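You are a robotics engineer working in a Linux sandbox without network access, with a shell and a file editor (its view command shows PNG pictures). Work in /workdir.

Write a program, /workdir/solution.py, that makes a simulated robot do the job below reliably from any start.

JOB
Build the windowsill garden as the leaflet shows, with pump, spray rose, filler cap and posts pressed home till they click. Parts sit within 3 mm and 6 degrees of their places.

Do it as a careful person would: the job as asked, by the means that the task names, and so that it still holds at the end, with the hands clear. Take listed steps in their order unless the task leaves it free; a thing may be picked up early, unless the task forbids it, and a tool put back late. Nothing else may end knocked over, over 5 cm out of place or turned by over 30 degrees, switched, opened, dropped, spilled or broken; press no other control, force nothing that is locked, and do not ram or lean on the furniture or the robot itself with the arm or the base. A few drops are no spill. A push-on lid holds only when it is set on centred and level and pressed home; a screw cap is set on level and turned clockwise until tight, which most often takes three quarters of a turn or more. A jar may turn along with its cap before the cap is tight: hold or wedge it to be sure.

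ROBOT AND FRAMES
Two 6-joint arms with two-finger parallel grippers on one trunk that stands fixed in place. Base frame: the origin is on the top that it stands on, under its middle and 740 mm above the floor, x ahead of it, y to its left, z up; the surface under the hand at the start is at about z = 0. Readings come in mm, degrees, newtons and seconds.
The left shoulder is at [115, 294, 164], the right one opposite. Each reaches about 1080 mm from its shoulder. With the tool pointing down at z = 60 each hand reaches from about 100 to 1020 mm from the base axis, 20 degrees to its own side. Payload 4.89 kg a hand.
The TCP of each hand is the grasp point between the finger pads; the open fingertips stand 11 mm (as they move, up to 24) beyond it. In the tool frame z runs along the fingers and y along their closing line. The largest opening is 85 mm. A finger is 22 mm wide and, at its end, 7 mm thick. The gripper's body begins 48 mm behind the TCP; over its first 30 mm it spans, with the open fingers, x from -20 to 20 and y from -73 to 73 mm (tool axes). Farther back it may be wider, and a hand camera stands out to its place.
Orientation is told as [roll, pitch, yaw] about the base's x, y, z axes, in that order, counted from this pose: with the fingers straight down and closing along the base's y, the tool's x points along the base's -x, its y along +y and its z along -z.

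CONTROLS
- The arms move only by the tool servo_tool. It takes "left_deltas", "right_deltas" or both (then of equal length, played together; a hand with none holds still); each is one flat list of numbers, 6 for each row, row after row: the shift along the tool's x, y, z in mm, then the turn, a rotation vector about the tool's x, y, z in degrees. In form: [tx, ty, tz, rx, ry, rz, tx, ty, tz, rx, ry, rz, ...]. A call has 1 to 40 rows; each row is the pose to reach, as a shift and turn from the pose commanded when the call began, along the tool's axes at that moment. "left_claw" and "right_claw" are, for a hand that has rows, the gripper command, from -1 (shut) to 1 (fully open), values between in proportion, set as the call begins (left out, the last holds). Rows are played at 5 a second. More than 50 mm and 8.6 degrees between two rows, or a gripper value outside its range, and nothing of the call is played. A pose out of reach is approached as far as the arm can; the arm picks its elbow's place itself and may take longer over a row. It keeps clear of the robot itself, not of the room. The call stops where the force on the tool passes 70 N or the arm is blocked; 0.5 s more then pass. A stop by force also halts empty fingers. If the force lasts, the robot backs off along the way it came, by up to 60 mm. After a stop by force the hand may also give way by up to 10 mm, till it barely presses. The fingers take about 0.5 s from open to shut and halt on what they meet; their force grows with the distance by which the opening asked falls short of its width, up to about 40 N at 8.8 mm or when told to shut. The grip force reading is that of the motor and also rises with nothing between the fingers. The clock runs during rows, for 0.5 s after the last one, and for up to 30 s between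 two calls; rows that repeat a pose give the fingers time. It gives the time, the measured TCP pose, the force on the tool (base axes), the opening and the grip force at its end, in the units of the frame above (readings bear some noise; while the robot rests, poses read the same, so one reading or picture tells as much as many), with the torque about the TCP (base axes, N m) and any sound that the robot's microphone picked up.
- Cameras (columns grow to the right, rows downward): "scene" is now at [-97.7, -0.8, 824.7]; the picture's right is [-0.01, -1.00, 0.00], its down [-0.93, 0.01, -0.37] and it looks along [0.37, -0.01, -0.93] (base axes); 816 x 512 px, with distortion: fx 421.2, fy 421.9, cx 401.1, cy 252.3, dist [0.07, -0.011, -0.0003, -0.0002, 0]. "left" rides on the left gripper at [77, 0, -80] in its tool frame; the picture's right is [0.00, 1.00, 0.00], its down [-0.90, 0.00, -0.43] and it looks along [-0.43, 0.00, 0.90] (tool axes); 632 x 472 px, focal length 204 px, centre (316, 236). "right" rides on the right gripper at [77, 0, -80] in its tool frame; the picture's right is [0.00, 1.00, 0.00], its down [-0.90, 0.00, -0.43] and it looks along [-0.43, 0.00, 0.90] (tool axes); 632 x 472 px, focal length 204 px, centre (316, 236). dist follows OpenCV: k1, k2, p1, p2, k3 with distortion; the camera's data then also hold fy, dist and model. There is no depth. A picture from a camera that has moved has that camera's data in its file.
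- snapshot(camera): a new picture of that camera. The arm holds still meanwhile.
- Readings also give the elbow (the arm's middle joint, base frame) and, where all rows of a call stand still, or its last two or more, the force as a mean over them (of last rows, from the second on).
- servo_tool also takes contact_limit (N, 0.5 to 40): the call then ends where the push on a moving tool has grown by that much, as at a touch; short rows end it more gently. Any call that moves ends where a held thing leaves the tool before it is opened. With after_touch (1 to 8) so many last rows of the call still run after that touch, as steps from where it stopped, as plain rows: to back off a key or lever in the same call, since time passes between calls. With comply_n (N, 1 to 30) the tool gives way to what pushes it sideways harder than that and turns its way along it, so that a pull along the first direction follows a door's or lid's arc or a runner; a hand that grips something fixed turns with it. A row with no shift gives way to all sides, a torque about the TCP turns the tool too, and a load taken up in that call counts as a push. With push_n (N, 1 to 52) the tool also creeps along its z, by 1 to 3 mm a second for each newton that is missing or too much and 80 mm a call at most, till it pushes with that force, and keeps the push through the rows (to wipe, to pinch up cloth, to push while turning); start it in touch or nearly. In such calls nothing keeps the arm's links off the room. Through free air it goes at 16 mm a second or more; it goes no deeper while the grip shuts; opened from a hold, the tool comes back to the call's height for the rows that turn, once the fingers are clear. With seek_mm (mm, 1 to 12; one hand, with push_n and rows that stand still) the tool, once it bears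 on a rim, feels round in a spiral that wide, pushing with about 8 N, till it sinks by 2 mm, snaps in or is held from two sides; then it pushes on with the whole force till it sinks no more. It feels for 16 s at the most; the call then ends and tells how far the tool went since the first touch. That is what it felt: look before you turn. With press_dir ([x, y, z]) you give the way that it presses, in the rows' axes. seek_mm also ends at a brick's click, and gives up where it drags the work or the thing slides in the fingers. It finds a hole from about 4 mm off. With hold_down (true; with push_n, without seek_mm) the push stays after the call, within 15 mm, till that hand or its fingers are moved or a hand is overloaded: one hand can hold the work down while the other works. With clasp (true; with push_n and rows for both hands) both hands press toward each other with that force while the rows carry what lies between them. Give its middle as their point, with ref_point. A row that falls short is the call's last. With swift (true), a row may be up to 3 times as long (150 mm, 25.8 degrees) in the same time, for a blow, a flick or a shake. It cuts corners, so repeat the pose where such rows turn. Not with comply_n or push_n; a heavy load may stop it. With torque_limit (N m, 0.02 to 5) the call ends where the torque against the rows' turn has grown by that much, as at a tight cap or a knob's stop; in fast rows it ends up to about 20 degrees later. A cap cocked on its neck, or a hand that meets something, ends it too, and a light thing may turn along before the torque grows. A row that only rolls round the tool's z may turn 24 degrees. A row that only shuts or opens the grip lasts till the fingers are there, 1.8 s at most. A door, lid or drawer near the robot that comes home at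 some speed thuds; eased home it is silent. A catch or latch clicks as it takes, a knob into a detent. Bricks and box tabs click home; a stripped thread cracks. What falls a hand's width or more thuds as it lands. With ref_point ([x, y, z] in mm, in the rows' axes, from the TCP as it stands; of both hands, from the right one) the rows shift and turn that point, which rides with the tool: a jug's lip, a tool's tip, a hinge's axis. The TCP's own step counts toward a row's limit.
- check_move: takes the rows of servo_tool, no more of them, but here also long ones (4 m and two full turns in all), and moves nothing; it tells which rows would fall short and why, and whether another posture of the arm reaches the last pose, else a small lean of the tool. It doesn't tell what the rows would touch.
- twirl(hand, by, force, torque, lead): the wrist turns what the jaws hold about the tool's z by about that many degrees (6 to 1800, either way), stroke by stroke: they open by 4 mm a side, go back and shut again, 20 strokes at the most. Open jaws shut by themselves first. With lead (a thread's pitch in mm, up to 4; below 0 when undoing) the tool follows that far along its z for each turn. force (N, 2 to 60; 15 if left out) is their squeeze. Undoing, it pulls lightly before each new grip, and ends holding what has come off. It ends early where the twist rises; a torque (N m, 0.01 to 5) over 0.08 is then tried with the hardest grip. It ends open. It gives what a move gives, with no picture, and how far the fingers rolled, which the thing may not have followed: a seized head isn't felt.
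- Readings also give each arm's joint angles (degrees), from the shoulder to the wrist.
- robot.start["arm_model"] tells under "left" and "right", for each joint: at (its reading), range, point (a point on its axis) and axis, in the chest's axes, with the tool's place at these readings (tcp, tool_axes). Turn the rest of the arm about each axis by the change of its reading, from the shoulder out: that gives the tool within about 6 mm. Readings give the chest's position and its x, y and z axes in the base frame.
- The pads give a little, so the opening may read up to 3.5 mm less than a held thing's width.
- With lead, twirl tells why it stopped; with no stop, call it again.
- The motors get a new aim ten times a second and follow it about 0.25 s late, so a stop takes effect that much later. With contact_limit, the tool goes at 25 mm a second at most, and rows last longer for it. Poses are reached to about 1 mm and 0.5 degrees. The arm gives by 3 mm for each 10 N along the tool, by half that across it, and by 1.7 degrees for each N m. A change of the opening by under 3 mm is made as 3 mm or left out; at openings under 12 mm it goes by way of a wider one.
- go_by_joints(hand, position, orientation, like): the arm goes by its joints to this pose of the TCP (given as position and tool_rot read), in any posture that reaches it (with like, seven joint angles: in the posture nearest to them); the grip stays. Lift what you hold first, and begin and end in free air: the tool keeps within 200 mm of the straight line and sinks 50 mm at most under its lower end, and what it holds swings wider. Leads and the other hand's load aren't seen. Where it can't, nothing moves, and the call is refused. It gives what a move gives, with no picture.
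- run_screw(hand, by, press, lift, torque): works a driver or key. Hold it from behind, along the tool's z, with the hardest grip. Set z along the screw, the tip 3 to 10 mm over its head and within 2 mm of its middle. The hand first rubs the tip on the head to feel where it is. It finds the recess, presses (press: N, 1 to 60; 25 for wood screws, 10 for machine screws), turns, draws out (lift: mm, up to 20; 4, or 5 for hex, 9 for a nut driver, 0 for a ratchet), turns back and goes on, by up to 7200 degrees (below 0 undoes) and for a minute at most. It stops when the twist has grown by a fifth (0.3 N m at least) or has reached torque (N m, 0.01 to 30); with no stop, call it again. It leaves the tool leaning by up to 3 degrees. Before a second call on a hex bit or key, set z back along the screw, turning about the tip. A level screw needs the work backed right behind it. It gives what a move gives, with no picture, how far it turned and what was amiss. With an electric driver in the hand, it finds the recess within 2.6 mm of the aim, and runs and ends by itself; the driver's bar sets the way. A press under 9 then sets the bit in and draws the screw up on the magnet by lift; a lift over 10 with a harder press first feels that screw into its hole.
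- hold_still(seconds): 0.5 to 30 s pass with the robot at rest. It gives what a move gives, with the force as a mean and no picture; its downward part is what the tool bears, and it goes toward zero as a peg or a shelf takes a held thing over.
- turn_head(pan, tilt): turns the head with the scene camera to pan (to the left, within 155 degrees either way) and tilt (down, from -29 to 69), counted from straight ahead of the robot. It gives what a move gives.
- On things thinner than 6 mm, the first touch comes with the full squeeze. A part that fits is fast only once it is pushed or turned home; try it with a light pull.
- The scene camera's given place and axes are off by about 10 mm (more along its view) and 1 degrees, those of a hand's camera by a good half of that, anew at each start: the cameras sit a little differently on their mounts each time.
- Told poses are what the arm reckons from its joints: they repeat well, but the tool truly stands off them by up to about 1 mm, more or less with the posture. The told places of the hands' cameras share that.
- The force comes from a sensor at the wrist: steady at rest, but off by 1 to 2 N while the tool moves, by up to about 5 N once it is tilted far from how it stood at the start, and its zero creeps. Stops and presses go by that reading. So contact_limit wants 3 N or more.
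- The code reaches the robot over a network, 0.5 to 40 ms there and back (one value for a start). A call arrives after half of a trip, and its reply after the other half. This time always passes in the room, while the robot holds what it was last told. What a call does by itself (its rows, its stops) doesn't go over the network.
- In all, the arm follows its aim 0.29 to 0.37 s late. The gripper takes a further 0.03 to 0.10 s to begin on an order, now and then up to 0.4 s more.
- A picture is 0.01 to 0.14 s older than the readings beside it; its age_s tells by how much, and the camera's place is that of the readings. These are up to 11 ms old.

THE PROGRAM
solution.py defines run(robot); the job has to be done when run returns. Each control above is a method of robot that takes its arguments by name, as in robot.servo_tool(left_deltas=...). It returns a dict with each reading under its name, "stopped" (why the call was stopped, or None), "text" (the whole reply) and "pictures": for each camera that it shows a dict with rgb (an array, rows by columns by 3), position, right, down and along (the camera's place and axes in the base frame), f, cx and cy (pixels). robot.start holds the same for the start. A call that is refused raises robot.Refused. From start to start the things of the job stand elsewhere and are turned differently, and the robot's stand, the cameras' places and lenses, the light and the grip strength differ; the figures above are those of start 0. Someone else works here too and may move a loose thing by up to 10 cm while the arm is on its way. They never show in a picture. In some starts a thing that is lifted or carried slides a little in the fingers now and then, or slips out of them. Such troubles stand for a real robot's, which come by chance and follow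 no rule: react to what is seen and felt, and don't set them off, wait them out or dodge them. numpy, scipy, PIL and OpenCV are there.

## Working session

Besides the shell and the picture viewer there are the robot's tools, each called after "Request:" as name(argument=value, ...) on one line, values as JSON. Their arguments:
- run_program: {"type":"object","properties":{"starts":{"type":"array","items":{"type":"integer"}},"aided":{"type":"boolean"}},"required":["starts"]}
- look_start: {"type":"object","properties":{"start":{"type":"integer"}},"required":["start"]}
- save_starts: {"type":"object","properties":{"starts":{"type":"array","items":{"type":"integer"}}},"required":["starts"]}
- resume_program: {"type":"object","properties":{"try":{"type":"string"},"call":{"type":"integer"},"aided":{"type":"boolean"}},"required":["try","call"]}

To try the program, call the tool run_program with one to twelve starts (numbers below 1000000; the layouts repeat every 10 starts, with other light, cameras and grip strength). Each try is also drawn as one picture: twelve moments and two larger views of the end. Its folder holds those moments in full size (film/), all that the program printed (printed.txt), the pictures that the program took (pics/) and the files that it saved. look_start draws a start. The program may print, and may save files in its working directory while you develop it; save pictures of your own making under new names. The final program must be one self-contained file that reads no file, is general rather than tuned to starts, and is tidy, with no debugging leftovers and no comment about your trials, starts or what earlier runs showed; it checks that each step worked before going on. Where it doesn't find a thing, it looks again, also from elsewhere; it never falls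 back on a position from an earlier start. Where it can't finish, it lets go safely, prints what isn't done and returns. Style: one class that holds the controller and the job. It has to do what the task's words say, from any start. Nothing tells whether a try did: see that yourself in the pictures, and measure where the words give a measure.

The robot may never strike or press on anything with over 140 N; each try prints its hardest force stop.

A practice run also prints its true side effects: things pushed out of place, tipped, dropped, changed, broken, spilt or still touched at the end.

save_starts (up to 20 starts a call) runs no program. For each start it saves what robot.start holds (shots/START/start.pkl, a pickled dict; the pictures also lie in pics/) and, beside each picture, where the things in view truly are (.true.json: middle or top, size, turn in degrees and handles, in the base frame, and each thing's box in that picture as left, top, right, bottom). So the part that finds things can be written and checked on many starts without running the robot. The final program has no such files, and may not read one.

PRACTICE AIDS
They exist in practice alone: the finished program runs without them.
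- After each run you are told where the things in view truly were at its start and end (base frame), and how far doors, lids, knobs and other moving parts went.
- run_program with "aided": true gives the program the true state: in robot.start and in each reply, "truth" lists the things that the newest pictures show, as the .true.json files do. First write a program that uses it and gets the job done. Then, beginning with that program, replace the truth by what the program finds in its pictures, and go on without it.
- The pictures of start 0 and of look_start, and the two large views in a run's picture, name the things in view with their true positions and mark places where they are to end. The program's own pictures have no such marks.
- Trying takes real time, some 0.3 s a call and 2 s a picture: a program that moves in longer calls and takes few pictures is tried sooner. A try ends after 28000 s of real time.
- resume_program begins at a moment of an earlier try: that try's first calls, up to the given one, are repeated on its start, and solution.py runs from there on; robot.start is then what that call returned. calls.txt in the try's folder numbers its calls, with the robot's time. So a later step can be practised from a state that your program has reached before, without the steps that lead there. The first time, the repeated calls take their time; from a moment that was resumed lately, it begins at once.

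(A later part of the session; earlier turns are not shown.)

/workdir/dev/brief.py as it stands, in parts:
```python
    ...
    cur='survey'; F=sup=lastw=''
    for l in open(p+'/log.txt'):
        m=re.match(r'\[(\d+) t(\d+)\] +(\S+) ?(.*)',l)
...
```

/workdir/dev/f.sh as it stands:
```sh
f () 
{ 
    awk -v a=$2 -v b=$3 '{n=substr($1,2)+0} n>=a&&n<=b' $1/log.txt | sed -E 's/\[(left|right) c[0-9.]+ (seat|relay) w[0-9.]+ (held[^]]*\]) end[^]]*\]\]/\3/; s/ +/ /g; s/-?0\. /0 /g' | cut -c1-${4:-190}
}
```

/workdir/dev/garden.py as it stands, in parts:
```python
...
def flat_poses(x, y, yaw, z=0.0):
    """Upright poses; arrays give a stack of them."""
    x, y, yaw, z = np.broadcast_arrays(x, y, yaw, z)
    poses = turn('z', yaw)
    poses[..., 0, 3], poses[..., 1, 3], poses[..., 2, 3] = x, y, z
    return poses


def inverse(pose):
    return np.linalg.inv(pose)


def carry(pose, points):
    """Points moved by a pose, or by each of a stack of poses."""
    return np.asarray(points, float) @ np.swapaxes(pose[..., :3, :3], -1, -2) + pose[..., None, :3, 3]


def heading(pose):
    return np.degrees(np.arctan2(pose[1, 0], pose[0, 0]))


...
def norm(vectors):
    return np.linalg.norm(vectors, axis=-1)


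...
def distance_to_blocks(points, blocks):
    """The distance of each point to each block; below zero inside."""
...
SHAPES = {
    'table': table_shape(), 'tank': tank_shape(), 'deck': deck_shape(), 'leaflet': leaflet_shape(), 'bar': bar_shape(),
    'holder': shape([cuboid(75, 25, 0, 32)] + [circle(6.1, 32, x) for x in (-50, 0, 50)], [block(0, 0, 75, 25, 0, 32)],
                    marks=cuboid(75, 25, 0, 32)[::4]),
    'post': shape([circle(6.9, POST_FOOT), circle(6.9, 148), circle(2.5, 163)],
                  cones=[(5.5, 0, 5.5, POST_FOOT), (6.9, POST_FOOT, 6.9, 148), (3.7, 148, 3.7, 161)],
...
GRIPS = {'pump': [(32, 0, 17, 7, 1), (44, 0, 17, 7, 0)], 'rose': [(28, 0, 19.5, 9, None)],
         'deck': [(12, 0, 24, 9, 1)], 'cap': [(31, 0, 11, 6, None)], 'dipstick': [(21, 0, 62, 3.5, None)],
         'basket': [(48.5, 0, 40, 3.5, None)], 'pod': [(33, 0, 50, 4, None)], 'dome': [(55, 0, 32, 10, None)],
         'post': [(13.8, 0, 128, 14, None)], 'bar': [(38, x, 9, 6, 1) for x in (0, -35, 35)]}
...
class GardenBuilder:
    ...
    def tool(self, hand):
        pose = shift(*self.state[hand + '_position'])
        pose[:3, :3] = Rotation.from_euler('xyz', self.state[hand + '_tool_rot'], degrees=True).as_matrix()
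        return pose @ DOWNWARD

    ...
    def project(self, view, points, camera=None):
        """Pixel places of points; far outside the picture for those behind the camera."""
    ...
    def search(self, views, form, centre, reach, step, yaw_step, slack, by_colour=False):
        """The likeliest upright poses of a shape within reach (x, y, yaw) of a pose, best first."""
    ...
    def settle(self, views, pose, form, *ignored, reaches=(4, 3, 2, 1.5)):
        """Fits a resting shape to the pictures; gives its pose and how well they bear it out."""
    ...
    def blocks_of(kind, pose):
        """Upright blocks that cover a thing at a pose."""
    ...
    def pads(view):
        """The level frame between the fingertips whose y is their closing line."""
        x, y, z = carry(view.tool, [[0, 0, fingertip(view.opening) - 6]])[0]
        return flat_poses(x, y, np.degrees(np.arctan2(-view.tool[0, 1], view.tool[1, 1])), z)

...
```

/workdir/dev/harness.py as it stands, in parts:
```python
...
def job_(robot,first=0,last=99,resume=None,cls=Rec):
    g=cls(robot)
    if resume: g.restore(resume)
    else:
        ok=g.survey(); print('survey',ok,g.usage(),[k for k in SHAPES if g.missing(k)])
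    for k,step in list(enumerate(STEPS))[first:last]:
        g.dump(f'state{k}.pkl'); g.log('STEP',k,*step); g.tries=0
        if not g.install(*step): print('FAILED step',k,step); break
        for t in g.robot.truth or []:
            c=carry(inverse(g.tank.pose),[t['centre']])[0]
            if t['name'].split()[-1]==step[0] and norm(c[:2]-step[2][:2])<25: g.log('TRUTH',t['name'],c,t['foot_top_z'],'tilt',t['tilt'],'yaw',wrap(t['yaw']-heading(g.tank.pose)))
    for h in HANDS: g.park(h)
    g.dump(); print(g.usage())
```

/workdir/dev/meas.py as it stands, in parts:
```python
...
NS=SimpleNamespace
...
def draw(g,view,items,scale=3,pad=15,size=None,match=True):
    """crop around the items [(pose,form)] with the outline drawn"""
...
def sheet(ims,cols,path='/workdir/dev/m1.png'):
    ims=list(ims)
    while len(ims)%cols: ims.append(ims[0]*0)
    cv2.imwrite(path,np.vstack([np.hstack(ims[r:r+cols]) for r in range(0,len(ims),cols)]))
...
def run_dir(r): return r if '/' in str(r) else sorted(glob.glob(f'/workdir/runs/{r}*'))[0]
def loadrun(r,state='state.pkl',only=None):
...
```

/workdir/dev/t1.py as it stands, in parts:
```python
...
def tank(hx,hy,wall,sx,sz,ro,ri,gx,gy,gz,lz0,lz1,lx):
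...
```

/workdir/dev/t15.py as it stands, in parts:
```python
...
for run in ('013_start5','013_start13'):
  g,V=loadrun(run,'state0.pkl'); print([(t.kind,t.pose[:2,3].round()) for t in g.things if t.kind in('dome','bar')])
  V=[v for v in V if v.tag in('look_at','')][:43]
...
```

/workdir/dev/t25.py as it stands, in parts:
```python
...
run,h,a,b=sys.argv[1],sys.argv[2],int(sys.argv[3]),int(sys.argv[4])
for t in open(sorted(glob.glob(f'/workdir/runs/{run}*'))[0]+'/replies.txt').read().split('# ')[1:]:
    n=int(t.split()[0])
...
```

```bash
cd /workdir/dev; export OMP_NUM_THREADS=1; cat > t30.py <<'E'
from meas import *
# usage: run kind view-indices -> crops round the believed (next view's) pose of the kind nearest the hand
run,kind=sys.argv[1:3]; idx=list(map(int,sys.argv[3:]))
g,V=loadrun(run,'state0.pkl',only=lambda v:v.index in idx); ims=[]
for k in idx:
    v=V[k]; w=V[min(k+1,len(V)-1)]; g.mount=v.mount
    p=min([p for n,p in w.things+v.things if n==kind],key=lambda p:norm(p[:2,3]-v.tool[:2,3]))
    im=draw(g,v,[(p,SHAPES[kind])],size=(330,330),pad=14); cv2.putText(im,str(k),(5,20),0,0.7,(0,255,255),2); ims.append(im)
    t=[t for t in v.truth or [] if kind in t['name'] and norm(np.array(t['centre'][:2])-p[:2,3])<60]
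    print(k,carry(p,[SHAPES[kind].middle]).round(1),[(x['centre'],x['yaw'],x['tilt'],x['foot_top_z']) for x in t])
sheet(ims,min(4,len(ims)))
E
python3 t30.py 020_start39 pump 37 38 39 42
```

```text
37 [[540.  124.4  15.4]] [([541.0, 124.0, 20.0], -42.0, 0, [0.0, 40.0])]
38 [[541.7 125.   15.4]] [([541.0, 124.0, 20.0], -42.0, 0, [0.0, 40.0])]
39 [[541.7 125.   15.4]] [([541.0, 124.0, 20.0], -42.0, 0, [0.0, 40.0])]
42 [[500.9 200.5  13.5]] [([503.0, 204.0, 16.0], 151.0, 90, [0.0, 32.0])]
```

View /workdir/dev/m1.png

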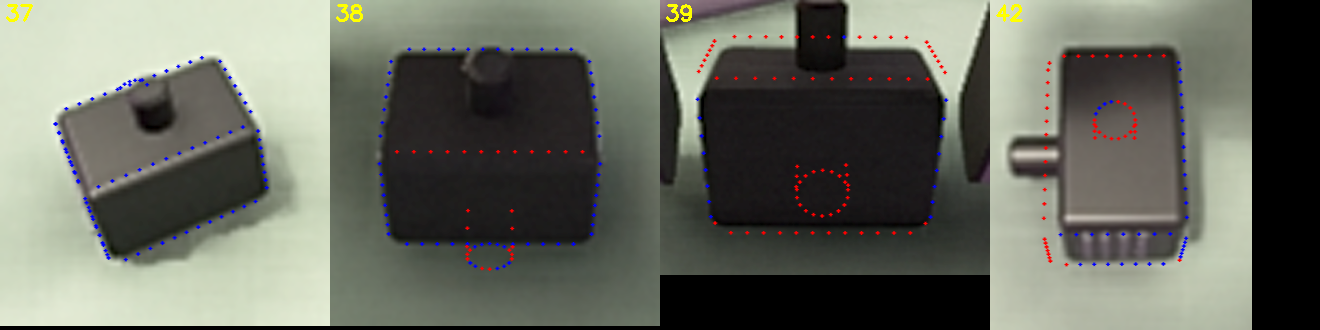

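```bash
cd /workdir/dev; export OMP_NUM_THREADS=1; cat > t31.py <<'E'
from meas import *
import re
for r in sys.argv[1:]:
    L=open(run_dir(r)+'/log.txt').read().split('\n')
    ev=[(int(re.match(r'\[(\d+)',l).group(1)),re.search(r'<(\w+)',l).group(1),l.split()[2]) for l in L if 'RAISED' in l and ' install' not in l and '<' in l]
    if not ev: continue
    g,V=loadrun(r,sorted(glob.glob(run_dir(r)+'/state*.pkl'))[0].split('/')[-1],only=lambda v:False)
    for call,kind,ph in ev:
        a=[v for v in V if v.call<=call][-1]; b=[v for v in V if v.call>call][:4]
        old=[t for v in V if v.call<=call for t in v.truth or [] if kind in t['name']]
        new={(tuple(t['centre']),t['tilt']) for v in b for t in v.truth or [] if kind in t['name'] and all(norm(np.subtract(t['centre'],o['centre']))>2 for o in old)}
        txt=open(run_dir(r)+'/replies.txt').read().split(f'# {call} ')[1]; pos=eval(re.search(a.hand+r'_position: (\[.*?\])',txt).group(1))
        T=inverse(g.tank.pose)
        print(r,call,kind,ph,'tcp',carry(T,[pos]).round(),'->',[(carry(T,[c])[0].round().tolist(),t) for c,t in new])
E
python3 t31.py $(ls ../runs | grep -E "^0(13|14|15|16|17|19|20)")
```

```text
014_start21 93 pump carry_to tcp [[  58. -451.  117.]] -> [([2.0, -413.0, 16.0], 90)]Traceback (most recent call last):
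  File "/workdir/dev/t31.py", line 12, in <module>
    txt=open(run_dir(r)+'/replies.txt').read().split(f'# {call} ')[1]; pos=eval(re.search(a.hand+r'_position: (\[.*?\])',txt).group(1))
        ~~~~~~~~~~~~~~~~~~~~~~~~~~~~~~~~~~~~~~~~~~~~~~~~~~~~~~~~~~^^^
IndexError: list index out of range
```

```bash
cd /workdir/dev; export OMP_NUM_THREADS=1; for r in $(ls ../runs | grep -E "^0(13|14|15|16|17|19|20)"); do python3 t31.py $r 2>/dev/null; done; grep -A12 "left the tool" ../runs/020_start34/replies.txt | cut -c1-300 | head -30
```

```text
014_start21 93 pump carry_to tcp [[  58. -451.  117.]] -> [([2.0, -413.0, 16.0], 90)]
014_start26 176 pump carry_to tcp [[ 433. -399.  214.]] -> [([428.0, -390.0, 20.0], 0)]
015_start21 201 deck take tcp [[ 13. 286. 106.]] -> [([17.0, 287.0, 16.0], 0)]
015_start21 493 deck set_down tcp [[ 10. 288.  97.]] -> []
015_start21 493 deck put_back tcp [[ 10. 288.  97.]] -> []
015_start21 493 deck insert tcp [[ 10. 288.  97.]] -> []
015_start21 556 deck take tcp [[  8. 288. 121.]] -> []
017_start28 370 basket carry_to tcp [[-264.  -55.  141.]] -> [([-99.0, 36.0, 102.0], 0), ([-345.0, -123.0, 10.0], 77)]
017_start28 497 basket take tcp [[-217.  -57.  122.]] -> [([-213.0, -63.0, 12.0], 0), ([97.0, -29.0, 106.0], 0)]
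019_start28 18 bar take tcp [[412. -17. 107.]] -> [([409.0, -18.0, 8.0], 0)]
020_start39 155 pump carry_to tcp [[ -18. -146.  141.]] -> [([-11.0, -201.0, 20.0], 0)]
```

```bash
cd /workdir/runs; . ../dev/f.sh; f 020_start34 252 276 190; f 020_start38 380 395 190; cd ../dev; python3 t30.py 020_start34 cap 57; grep -h "stopped" ../runs/020_start3[489]/replies.txt | sort | uniq -c | sort -rn | cut -c1-200 | sed 's/[0-9]\+/N/3g' | grep -v "force on the tool changed" | head
```

```text
[252 t505] fit cap (v55) moved [0.44 0.02 0 ] [0 0 0.] sup 0.14
[252 t505] note_grip <cap [470.8 493.2 -0.2]> held[ 0.4 0 -28.6 0 0 0 ] v55 -> None
[254 t509] take <cap [470.8 493.2 -0.2]> held[ 0.4 0 -28.6 0 0 0 ] -> True
[255 t513] carry_to <cap [470.8 493.2 -0.2]> held[ 0.4 0 -28.6 0 0 0 ] -> True
[257 t514] insert <cap [470.8 493.2 -0.2]> held[ 0.4 0 -28.6 0 0 0 ] <deck [306.8 90 61.1]> [0 44. 74. 0 0 90.] -> RAISED
[257 t514] lose <cap [339.5 61. 0 ]> -> None
[259 t517] play l 3 85.0 {} err [ 0 -0.1 0 ] F [ 0.35 -0.21 0.27] gap 85.2 0.0 
[259 t517] recover left -> None
[259 t517] find_small arr(39051, 3) (cap) True -> ()
[259 t517] look_at [339.5 61. 8.8] 230 -> None
[259 t517] find_small arr(39051, 3) (cap) True -> ()
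[259 t517] look_at [339.5 61. 8.8] 230 -> None
[259 t517] find_small arr(39051, 3) (cap) True -> ()
[261 t525] play l 30 None {} err [-1.13 0.26 -2.69] F [ 0.85 -0.48 0.45] gap 85.2 0.0 
[263 t526] look_at [251. 703.6 20 ] 330 -> v57
[263 t526] find_small arr(39051, 3) (cap) True -> ()
[265 t538] play l 52 None {} err [ 1.27 -1.05 0.21] F [0.71 0.43 0.57] gap 85.2 0.1 
[267 t539] look_at [-149.5 256.8 20 ] 330 -> v58
[267 t539] find_small arr(39051, 3) (cap) True -> ()
[269 t551] play l 41 None {} err [ 0.23 -0.04 -1.89] F [-2.7 -0.23 -0.72] gap 85.2 0.1 
[271 t552] look_at [515.5 399.4 20 ] 330 -> v59
[271 t552] find_small arr(39051, 3) (cap) True -> ()
[271 t552] hunt (cap) True -> None
[271 t552] seek cap -> None
[273 t558] play l 3 45.0 {} err [-0.23 -0.21 0.68] F [ 1.11 -0.07 0.53] gap 45.3 0.1 
[275 t559] fit pod (v60) moved [ 0.21 -0.65 0 ] [0 0 0.] sup 0.81
[275 t559] confirm <pod [424.1 397. 0 ]> (v60) -> True
[275 t559] fit pod (v60) moved [-0.26 0.09 0 ] [0 0 0.] sup 0.77
[275 t559] confirm <pod [344.7 465.4 0 ]> (v60) -> True
[275 t559] fit basket (v60) moved [-0.52 -0.14 0 ] [0 0 0.] sup 0.85
[275 t559] confirm <basket [378.7 341. 0 ]> (v60) -> True
[275 t559] fit cap (v60) moved [ 0.36 -0.32 0 ] [0 0 0.] sup 0.81
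[275 t559] confirm <cap [451.8 437. 0 ]> (v60) -> True
[381 t674] take <basket [781.3 213.6 -0.2]> held[ 0.1 0 -57.9 0 0 0 ] -> True
[382 t678] play l 17 None {} err [ 0.83 -1.27 -0.74] F [ 0.21 0.11 -0.14] gap 44.3 0.0 
[382 t678] carry_to <basket [781.3 213.6 -0.2]> held[ 0.1 0 -57.9 0 0 0 ] -> True
[384 t679] insert <basket [781.3 213.6 -0.2]> held[ 0.1 0 -57.9 0 0 0 ] <deck [318.3 -99.3 60.9]> [-98. -33. 39. 0 0 135.] -> RAISED
[384 t679] lose <basket [413.5 -58.2 0 ]> -> None
[386 t682] play l 3 85.0 {} err [-0.3 0.3 0.1] F [-0.08 -0.3 -0.27] gap 85.3 0.1 
[386 t682] recover left -> None
[388 t688] play l 3 62.5 {} err [ 0.54 -1.39 -0.16] F [-0.72 -0.34 0.23] gap 63.2 0.0 
[390 t689] fit pod (v80) moved [ 0.4 -0.03 0 ] [0 0 0.] sup 0.88
[390 t689] confirm <pod [835.4 86.8 0 ]> (v80) -> True
[390 t689] find_small arr(5807, 3) (rose dipstick cap pod basket pump) False -> ()
[390 t689] fit basket (v80) moved [ 0.57 -0.03 0 ] [0 0 0.] sup 0.76
[390 t689] confirm <basket [711. 161.8 0 ]> (v80) -> True
[392 t698] play l 19 None {'contact_limit': 4} err [ 0.56 -0.46 0.34] F [0.42 0.46 0.37] gap 63.2 0.0 
[394 t699] fit basket (v80 v81) moved [-0.33 0.23 0 ] [0 0 0.] sup 0.74
[394 t699] confirm <basket [710.7 162. 0 ]> (v80 v81) -> True
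      1 stopped in row 11 (left hand): the held thing left the tool; the commanded pose is now the measured oneTraceback (most recent call last):
  File "/workdir/dev/t30.py", line 7, in <module>
    p=min([p for n,p in w.things+v.things if n==kind],key=lambda p:norm(p[:2,3]-v.tool[:2,3]))
ValueError: min() iterable argument is empty
```

```bash
cd /workdir/runs; . ../dev/f.sh; f 020_start34 242 252 190; f 020_start38 369 380 190; cd ../dev; python3 t30.py 020_start34 cap 53 54 55; cp m1.png m2.png; python3 t30.py 020_start38 basket 76 77 78; python3 -c "
import cv2,numpy as np
cv2.imwrite('m1.png',np.vstack([cv2.imread('m2.png'),cv2.imread('m1.png')]))"
```

```text
[242 t493] play l 3 45.0 {} err [-1.05 0.62 0.78] F [-0.53 -0.13 0.27] gap 45.3 0.0 
[244 t494] fit pod (v53) moved [-0.48 -0.14 0 ] [0 0 0.] sup 0.8
[244 t494] confirm <pod [559.3 432.8 0 ]> (v53) -> True
[244 t494] fit pod (v53) moved [-0.83 0.38 0 ] [0 0 0.] sup 0.78
[244 t494] confirm <pod [423.9 397.6 0 ]> (v53) -> True
[244 t494] fit pod (v53) moved [0.43 0.63 0 ] [0 0 0.] sup 0.77
[244 t494] confirm <pod [344.9 465.3 0 ]> (v53) -> True
[244 t494] fit basket (v53) moved [-0.33 0.49 0 ] [0 0 0.] sup 0.67
[244 t494] confirm <basket [445.4 606.9 0 ]> (v53) -> True
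[244 t494] fit cap (v53) moved [-0.27 0.73 0 ] [0 0 0.] sup 0.86
[244 t494] confirm <cap [469.9 492.8 0 ]> (v53) -> True
[246 t500] play l 19 None {'contact_limit': 4} err [ 0.12 -0.61 -0.32] F [0.18 0.22 0.19] gap 45.3 0.1 
[248 t501] fit cap (v53 v54) moved [0 0.03 0 ] [0 0 0.] sup 0.47
[248 t501] confirm <cap [469.9 492.8 0 ]> (v53 v54) -> True
[250 t504] play l 3 21 {} err [ 0.42 0.06 -0.22] F [0.45 0.21 0.11] gap 21.1 0.1 
[252 t505] fit cap (v55) moved [0.44 0.02 0 ] [0 0 0.] sup 0.14
[252 t505] note_grip <cap [470.8 493.2 -0.2]> held[ 0.4 0 -28.6 0 0 0 ] v55 -> None
[369 t659] play l 3 62.5 {} err [-0.73 2. 0.74] F [-0.08 0.11 0.6 ] gap 62.4 0.0 
[371 t660] fit pod (v76) moved [-0.92 0.02 0 ] [0 0 0.] sup 0.81
[371 t660] confirm <pod [835. 86.9 0 ]> (v76) -> True
[371 t660] fit basket (v76) moved [-1.74 -1.35 0 ] [0 0 0.] sup 0.92
[371 t660] confirm <basket [710.5 161.8 0 ]> (v76) -> True
[371 t660] fit basket (v76) moved [-0.65 -0.6 0 ] [0 0 0.] sup 0.74
[371 t660] confirm <basket [781.4 213.6 0 ]> (v76) -> True
[373 t666] play l 19 None {'contact_limit': 4} err [ 0.02 0 -0.06] F [ 0.05 -0.33 0.26] gap 62.4 0.1 
[375 t667] fit basket (v76 v77) moved [0.04 0.03 0 ] [0 0 0.] sup 0.38
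[375 t667] confirm <basket [781.4 213.6 0 ]> (v76 v77) -> True
[377 t670] play l 3 44.5 {} err [-0.02 -0.13 -0.16] F [-0.22 -0.02 -0.04] gap 44.3 0.1 
[379 t671] fit basket (v78) moved [0.1 0.01 0 ] [0 0 -0.] sup 0.08
[379 t671] note_grip <basket [781.3 213.6 -0.2]> held[ 0.1 0 -57.9 0 0 0 ] v78 -> None
53 [[469.9 492.8   8.8]] []
54 [[469.9 492.8   8.8]] []
55 [[469.9 492.8   8.8]] []
76 [[782.  214.2  30. ]] [([782.0, 214.0, 23.0], -1.0, 0, [0.0, 46.0])]
77 [[781.4 213.6  30. ]] []
78 [[781.4 213.6  29.9]] []
```

View /workdir/dev/m1.png

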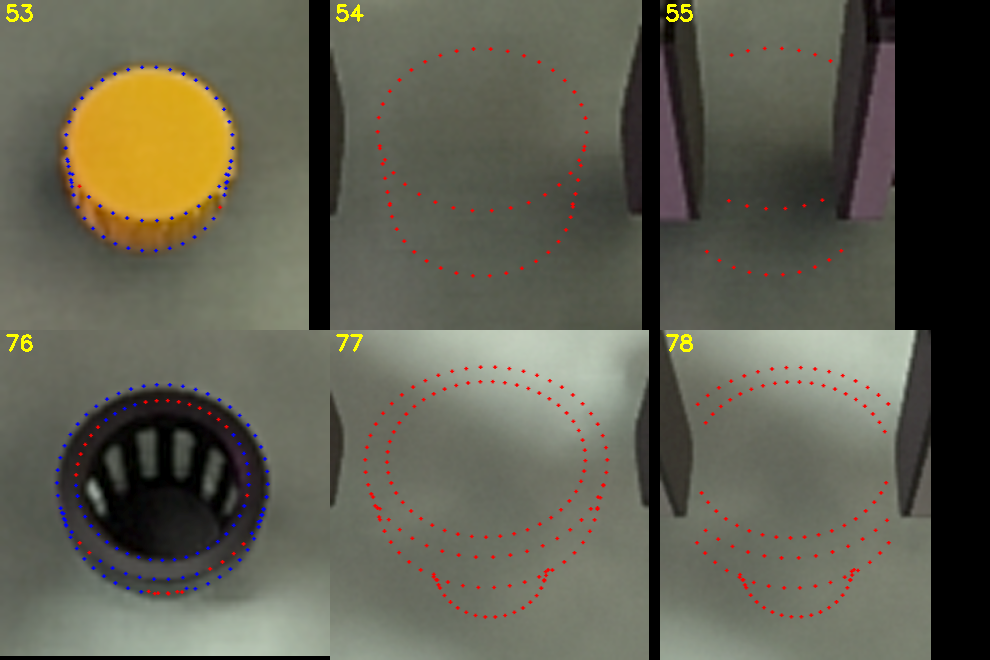

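```bash
cd /workdir/runs; . ../dev/f.sh; f 020_start38 249 345 170 | grep -v "play\|register v\|check_grip"
```

```text
[251 t506] fit cap (v54) moved [-0.47 -0.09 0 ] [0 0 0.] sup 0.87
[251 t506] confirm <cap [ 590.6 -121.1 0 ]> (v54) -> True
[255 t513] fit cap (v54 v55) moved [ 0.29 0 0 ] [0 0 0.] sup 0.81
[255 t513] confirm <cap [ 590.9 -121.1 0 ]> (v54 v55) -> True
[259 t516] fit cap (v56) moved [0.35 0.74 0 ] [0 0 -0.] sup 0.77
[259 t516] note_grip <cap [ 591.5 -120.5 -0.3]> held[ 0.4 0.7 -28.6 0 0 0 ] v56 -> None
[261 t520] take <cap [ 591.5 -120.5 -0.3]> held[ 0.4 0.7 -28.6 0 0 0 ] -> True
[262 t523] carry_to <cap [ 591.5 -120.5 -0.3]> held[ 0.4 0.7 -28.6 0 0 0 ] -> True
[264 t524] fit deck (v57) moved [0.27 0.71 0.07] [ 0 0 -0.01] sup 0.86
[264 t524] fit (v57) moved [ 0.06 -0.71 0 ] [0 0 0.] sup 0.56
[264 t524] find_seat v57 <deck [319. -99.6 61.1]> [ 0 44. 74. 0 0 120.] -> [ 323.33 -144.13 74.05 0 0 -54.48]
[267 t526] fit deck (v58) moved [ 0.14 -0.23 0.31] [0 0 0.01] sup 0.87
[267 t526] fit (v58) moved [-0.76 1.08 0 ] [0 0 0.] sup 0.61
[267 t526] find_seat v58 <deck [319.2 -99.8 61.3]> [ 0 44. 74. 0 0 120.] -> [ 322.66 -142.57 74.3 0 0 -54.47]
[270 t529] fit deck (v59) moved [-0.14 0.06 0.13] [ 0 0 -0.04] sup 0.87
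[273 t534] lower left [ 321.68 -142.65 102.75 -82.43 -160.02 0 ] 9 -> 6.35
[276 t536] fit deck (v60) moved [-0.95 0.64 0.05] [0 0 0.03] sup 0.87
[279 t541] lower left [ 321.39 -142.91 102.66 -82.39 -160.04 0 ] 9 -> 6.54
[282 t544] fit deck (v61) moved [-0.6 0.3 -0.05] [0 0 0.1] sup 0.87
[285 t548] lower left [ 319.59 -140.81 102.56 -82.25 -160.11 0 ] 9 -> 10.64
[288 t550] fit deck (v62) moved [ 0.29 -0.06 0.02] [ 0 0 -0.02] sup 0.88
[291 t555] lower left [ 320.09 -142.73 102.63 -82.28 -160.09 0 ] 9 -> 9.07
[294 t557] fit deck (v63) moved [-0.41 0.01 0.3 ] [0 0 0.09] sup 0.88
[297 t562] lower left [ 321.21 -141.67 102.92 -82.16 -160.15 0 ] 9 -> 6.78
[300 t564] fit deck (v64) moved [0.44 0.19 0.06] [ 0 0 -0.] sup 0.88
[303 t569] lower left [ 319.54 -141.63 102.68 -82.17 -160.15 0 ] 9 -> 9.12
[306 t572] fit deck (v65) moved [-0.26 0.2 0.15] [0 0 0.04] sup 0.86
[309 t576] lower left [ 320.77 -140.37 102.76 -82.11 -160.18 0 ] 9 -> 9.24
[312 t578] fit deck (v66) moved [-0.01 -0.1 -0.02] [ 0 0 -0.01] sup 0.87
[315 t584] lower left [ 320.57 -143.31 102.59 -82.12 -160.17 0 ] 9 -> 6.71
[318 t586] fit deck (v67) moved [ 0.11 -1.01 0.09] [ 0 0 -0.22] sup 0.87
[321 t592] lower left [ 321.98 -143.28 102.7 -82.43 -160.02 0 ] 9 -> 0.00
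[325 t597] press left 28 100.20 -> True
[329 t602] insert <cap [ 321.1 -142.3 74.1]> held[ 0.4 0.7 -28.6 0 0 0 ] <deck [317.6 -99.6 61.1]> [ 0 44. 74. 0 0 120.] -> True
[329 t602] install cap deck (0 44 74.00) -> True
[329 t602] STEP 4 dipstick deck (0, -44, 18.0)
[333 t607] fit basket (v68) moved [ 0.18 -0.16 0 ] [0 0 0.] sup 0.78
[333 t607] confirm <basket [482.4 30.4 0 ]> (v68) -> True
[333 t607] fit basket (v68) moved [-0.94 -0.37 0 ] [0 0 0.] sup 0.72
[333 t607] confirm <basket [400.9 151. 0 ]> (v68) -> True
[333 t607] fit dipstick (v68) moved [-0.05 0.1 0 ] [0 0 0.] sup 0.77
[333 t607] confirm <dipstick [348. 65.6 0 ]> (v68) -> True
[337 t614] fit dipstick (v68 v69) moved [-0.62 -0.09 0 ] [0 0 0.] sup 0.74
[337 t614] confirm <dipstick [347.4 65.5 0 ]> (v68 v69) -> True
[341 t618] fit dipstick (v70) moved [0.37 0.7 0 ] [0 0 0.01] sup 0.66
[341 t618] note_grip <dipstick [347.7 65.4 -0.2]> held[ 0.4 0.7 -82.8 0 0 0 ] v70 -> None
[343 t621] take <dipstick [347.7 65.4 -0.2]> held[ 0.4 0.7 -82.8 0 0 0 ] -> True
[344 t623] carry_to <dipstick [347.7 65.4 -0.2]> held[ 0.4 0.7 -82.8 0 0 0 ] -> True
```

```bash
cd /workdir/dev; export OMP_NUM_THREADS=1; cat > t32.py <<'E'
from meas import *
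# accuracy: truth (rounded) against the deck's true centre, and vision at verify in tool axes
E={}
for r in sys.argv[1:]:
    try: g,V=loadrun(r,'state.pkl',only=lambda v:False)
    except Exception as e: continue
    vs=[v for v in V if sum('dome' in t['name'] and t['centre'][2]>90 for t in v.truth or [])==4 and any('deck' in t['name'] for t in v.truth)]
    if not vs: continue
    v=vs[-1]; D=[t for t in v.truth if 'deck' in t['name']][0]; yaw=heading([p for k,p in v.things if k=='deck'][0])
    T=inverse(flat_poses(*D['centre'][:2],yaw)); out=[]
    for kind in('basket','pod','dome'):
        e=[]
        for t in v.truth:
            if kind in t['name']:
                c=carry(T,[t['centre']])[0,:2]; e.append(norm(c-np.sign(c)*[98,33]))
        E.setdefault(kind,[]).extend(e); out.append((kind,np.round(e,1).tolist()))
    print(r,out)
print({k:(np.sqrt(np.mean(np.square(e))).round(2),np.max(e).round(1)) for k,e in E.items()})
E
python3 t32.py $(ls ../runs | grep -E "^0(13|14|15|16|17|20)"); for r in 020_start31 020_start34 020_start38; do grep -B1 "  verify" ../runs/$r/log.txt | grep -E "fit (basket|pod|dome)" | awk '{printf "%s ", $4} {sub(/.*moved/,""); sub(/\] .*/,"]"); printf "%s; ", $0}' | tr -s ' '; echo; done
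```

```text
013_start0 [('basket', [0.2, 0.2, 1.2, 0.7]), ('pod', [1.1, 0.7, 0.8, 0.9]), ('dome', [1.2, 1.2, 1.3, 0.2])]
017_start21 [('basket', [21.6, 20.2, 20.9, 20.8]), ('pod', [19.7, 19.8, 21.9, 21.6]), ('dome', [22.2, 20.8, 19.8, 19.7])]
017_start24 [('basket', [1.1, 1.0, 1.1, 0.2]), ('pod', [1.2, 0.1, 1.0, 1.1]), ('dome', [0.9, 444.1, 1.3, 1.5])]
017_start26 [('basket', [0.1, 1.1, 1.1, 1.0]), ('pod', [0.7, 1.5, 0.9, 1.3]), ('dome', [1.1, 0.1, 0.4, 0.9])]
017_start28 [('basket', [0.9, 0.2, 1.2, 0.8]), ('pod', [1.5, 1.5, 1.2, 1.2]), ('dome', [0.8, 1.5, 1.5, 1.6])]
020_start31 [('basket', [0.6, 0.9, 0.0, 1.4]), ('pod', [0.9, 2.3, 0.0, 2.0]), ('dome', [0.6, 1.4, 1.4, 0.5])]
020_start34 [('basket', [0.3, 0.3, 0.4, 0.6]), ('pod', [1.0, 1.4, 0.9, 0.4]), ('dome', [1.3, 1.2, 0.4, 1.2])]
020_start38 [('basket', [1.4, 1.0, 0.7, 1.2]), ('pod', [2.2, 1.5, 1.5, 1.0]), ('dome', [0.6, 2.1, 2.7, 1.4])]
{'basket': (np.float64(7.42), np.float64(21.6)), 'pod': (np.float64(7.43), np.float64(21.9)), 'dome': (np.float64(78.86), np.float64(444.1))}
basket [-0.48 0.2 -0.3 ]; basket [ 1.21 0.47 -0.37]; basket [0.7 0.69 0.04]; basket [0.95 0.57 0.6 ]; pod [-0.36 -0.27 0.1 ]; pod [-0.4 0.61 -0.06]; pod [ 0.5 -0.32 -0.2 ]; pod [ 0.53 0.22 -0.03]; dome [0.61 0.4 1.04]; dome [-1.39 -0.66 -0.42]; dome [-1.45 0.17 -0.2 ]; dome [ 0.31 0.02 -0.72]; 
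basket [-0.22 0.11 -0.27]; basket [-0.02 -0.08 -0.13]; basket [0.01 0.04 0.22]; basket [-0.09 -0.43 0.04]; pod [ 1.33 1.63 -0.29]; pod [ 0.99 0.44 -0.33]; pod [ 0.47 0.77 -0.38]; pod [-0.12 1.21 -0.18]; dome [ 0.06 0.64 -0.89]; dome [-0.98 0.44 -0.26]; dome [-0.2 -0.17 -0.17]; dome [-0.15 -0.09 -0.12]; 
basket [-0.01 0.43 -0.64]; basket [ 0. 0.09 -0.31]; basket [-0.02 0.53 -0.5 ]; basket [-0.01 0.91 0.02]; pod [-0.37 0.12 0.02]; pod [1.03 0.37 0.16]; pod [ 0.8 0.24 -0.14]; pod [-0.68 0.13 -0.79]; dome [ 0.65 -0.35 0.16]; dome [ 1.42 -0.28 -0.02]; dome [-1.16 -0.38 0.84]; dome [ 0.89 0.99 -1.08]; 
```

```bash
cd /workdir/dev; export OMP_NUM_THREADS=1
cat > t33.py <<'E'
from meas import *
R={}
for r in sys.argv[1:]:
    g,V=loadrun(r,'state0.pkl',only=lambda v:v.tag=='take')
    for a,b,c in zip(V,V[1:],V[2:]):
        if a.tag==b.tag==c.tag=='take' and a.tool[2,3]>b.tool[2,3]+50 and c.opening<b.opening-4:
            g.things=[NS(kind=k,form=SHAPES[k],pose=p,seat=None) for k,p in c.things]
            tip=g.pads(c)[:3,3]; t=min([t for t in g.things if t.kind in GRIPS],key=lambda t:distance_to_blocks(tip,g.blocks_of(t.kind,t.pose)).min())
            R.setdefault(t.kind,[]).append([g.settle([a],t.pose,t.form,t)[1],g.settle([b],t.pose,t.form,t,reaches=(1.5,))[1],g.settle([a,b],t.pose,t.form,t)[1],c.opening/100])
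for k,x in R.items(): print(k,*['/'.join(f'{100*y:.0f}' for y in s) for s in x])
E
python3 t33.py 020_start31 020_start34 020_start38 020_start39
```

```text
pump 80/76/78/44 85/82/82/44 84/78/81/32 85/71/79/44 87/80/83/32 79/77/79/44 84/79/78/44 82/74/79/32 83/74/79/44 79/77/76/44 86/80/83/32 77/43/59/44 67/36/48/40 79/76/74/44
rose 90/85/88/28 88/81/83/28 88/87/89/28 89/88/89/28
deck 89/82/86/13 88/81/84/13 83/80/82/13
cap 91/83/88/31 86/4/45/21 78/62/72/31 86/80/84/31
dipstick 87/79/83/21 83/81/83/21 84/76/78/21
basket 88/76/82/49 86/78/82/49 85/79/82/48 78/76/77/49 84/74/78/48 83/73/78/48 81/77/79/48 84/78/80/49 73/66/70/49 83/5/43/44 84/81/82/49 81/79/80/48 83/77/80/48 77/66/72/48 88/76/82/48
pod 90/80/86/33 84/63/72/33 88/80/85/33 76/51/63/33 86/73/80/33 75/55/66/33 90/75/83/32 85/73/80/33 83/74/79/33 82/68/76/32 87/78/83/33 88/79/84/33 89/79/85/33 89/81/85/33 88/79/84/33
dome 62/82/72/55 62/82/74/56 65/81/77/56 82/73/79/56 80/79/81/55 72/80/77/55 80/65/75/56 89/85/88/56 81/83/83/55 92/80/88/56 91/85/90/55 62/93/80/55 77/85/82/55
post 78/65/74/14 88/85/88/14 89/75/84/14 92/80/88/14 86/80/85/14 93/82/88/14
bar 91/83/86/38 92/77/91/38 90/84/87/38 92/88/91/38 92/66/90/38
```

```bash
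cd /workdir/dev; export OMP_NUM_THREADS=1; grep -h "fit dome (v[0-9]* v" ../runs/020_start3[148]/log.txt | cut -c1-45; cat > t34.py <<'E'
from meas import *
# usage: kind run:view ... -> plain crops
kind=sys.argv[1]; ims=[]
for a in sys.argv[2:]:
    run,k=a.split(':'); k=int(k); g,V=loadrun(run,sorted(glob.glob(run_dir(run)+'/state*.pkl'))[0].split('/')[-1],only=lambda v:v.index==k); v=V[k]
    p=min([p for n,p in v.things if n==kind],key=lambda p:norm(p[:2,3]-v.tool[:2,3])); uv=g.project(v,carry(p,SHAPES[kind].skin))
    c=(uv.min(0)+uv.max(0))/2; s=int(np.ptp(uv,axis=0).max()*1.25)
    ims.append(cv2.resize(cv2.getRectSubPix(v.rgb[:,:,::-1].copy(),(s,s),tuple(c)),(400,400),interpolation=cv2.INTER_CUBIC)[::-1,::-1])
sheet(ims,min(len(ims),4))
E
python3 t34.py dome $(grep -h "fit dome (v[0-9]* v" ../runs/020_start31/log.txt | head -1 | sed -E 's/.*\(v([0-9]+) v([0-9]+)\).*/020_start31:\1 020_start31:\2/') $(grep -h "fit dome (v[0-9]* v" ../runs/020_start38/log.txt | head -1 | sed -E 's/.*\(v([0-9]+) v([0-9]+)\).*/020_start38:\1 020_start38:\2/')
```

```text
[689 t1121]         fit dome (v141 v142) move
[721 t1162]         fit dome (v148 v149) move
[753 t1204]         fit dome (v155 v156) move
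[786 t1254]         fit dome (v162 v163) move
[605 t1053]         fit dome (v129 v130) move
[650 t1116]         fit dome (v138 v139) move
[683 t1165]         fit dome (v145 v146) move
[716 t1222]         fit dome (v152 v153) move
[676 t1112]         fit dome (v140 v141) move
[708 t1157]         fit dome (v147 v148) move
[741 t1211]         fit dome (v154 v155) move
[800 t1298]         fit dome (v164 v165) move
[825 t1345]         fit dome (v168 v169) move
```

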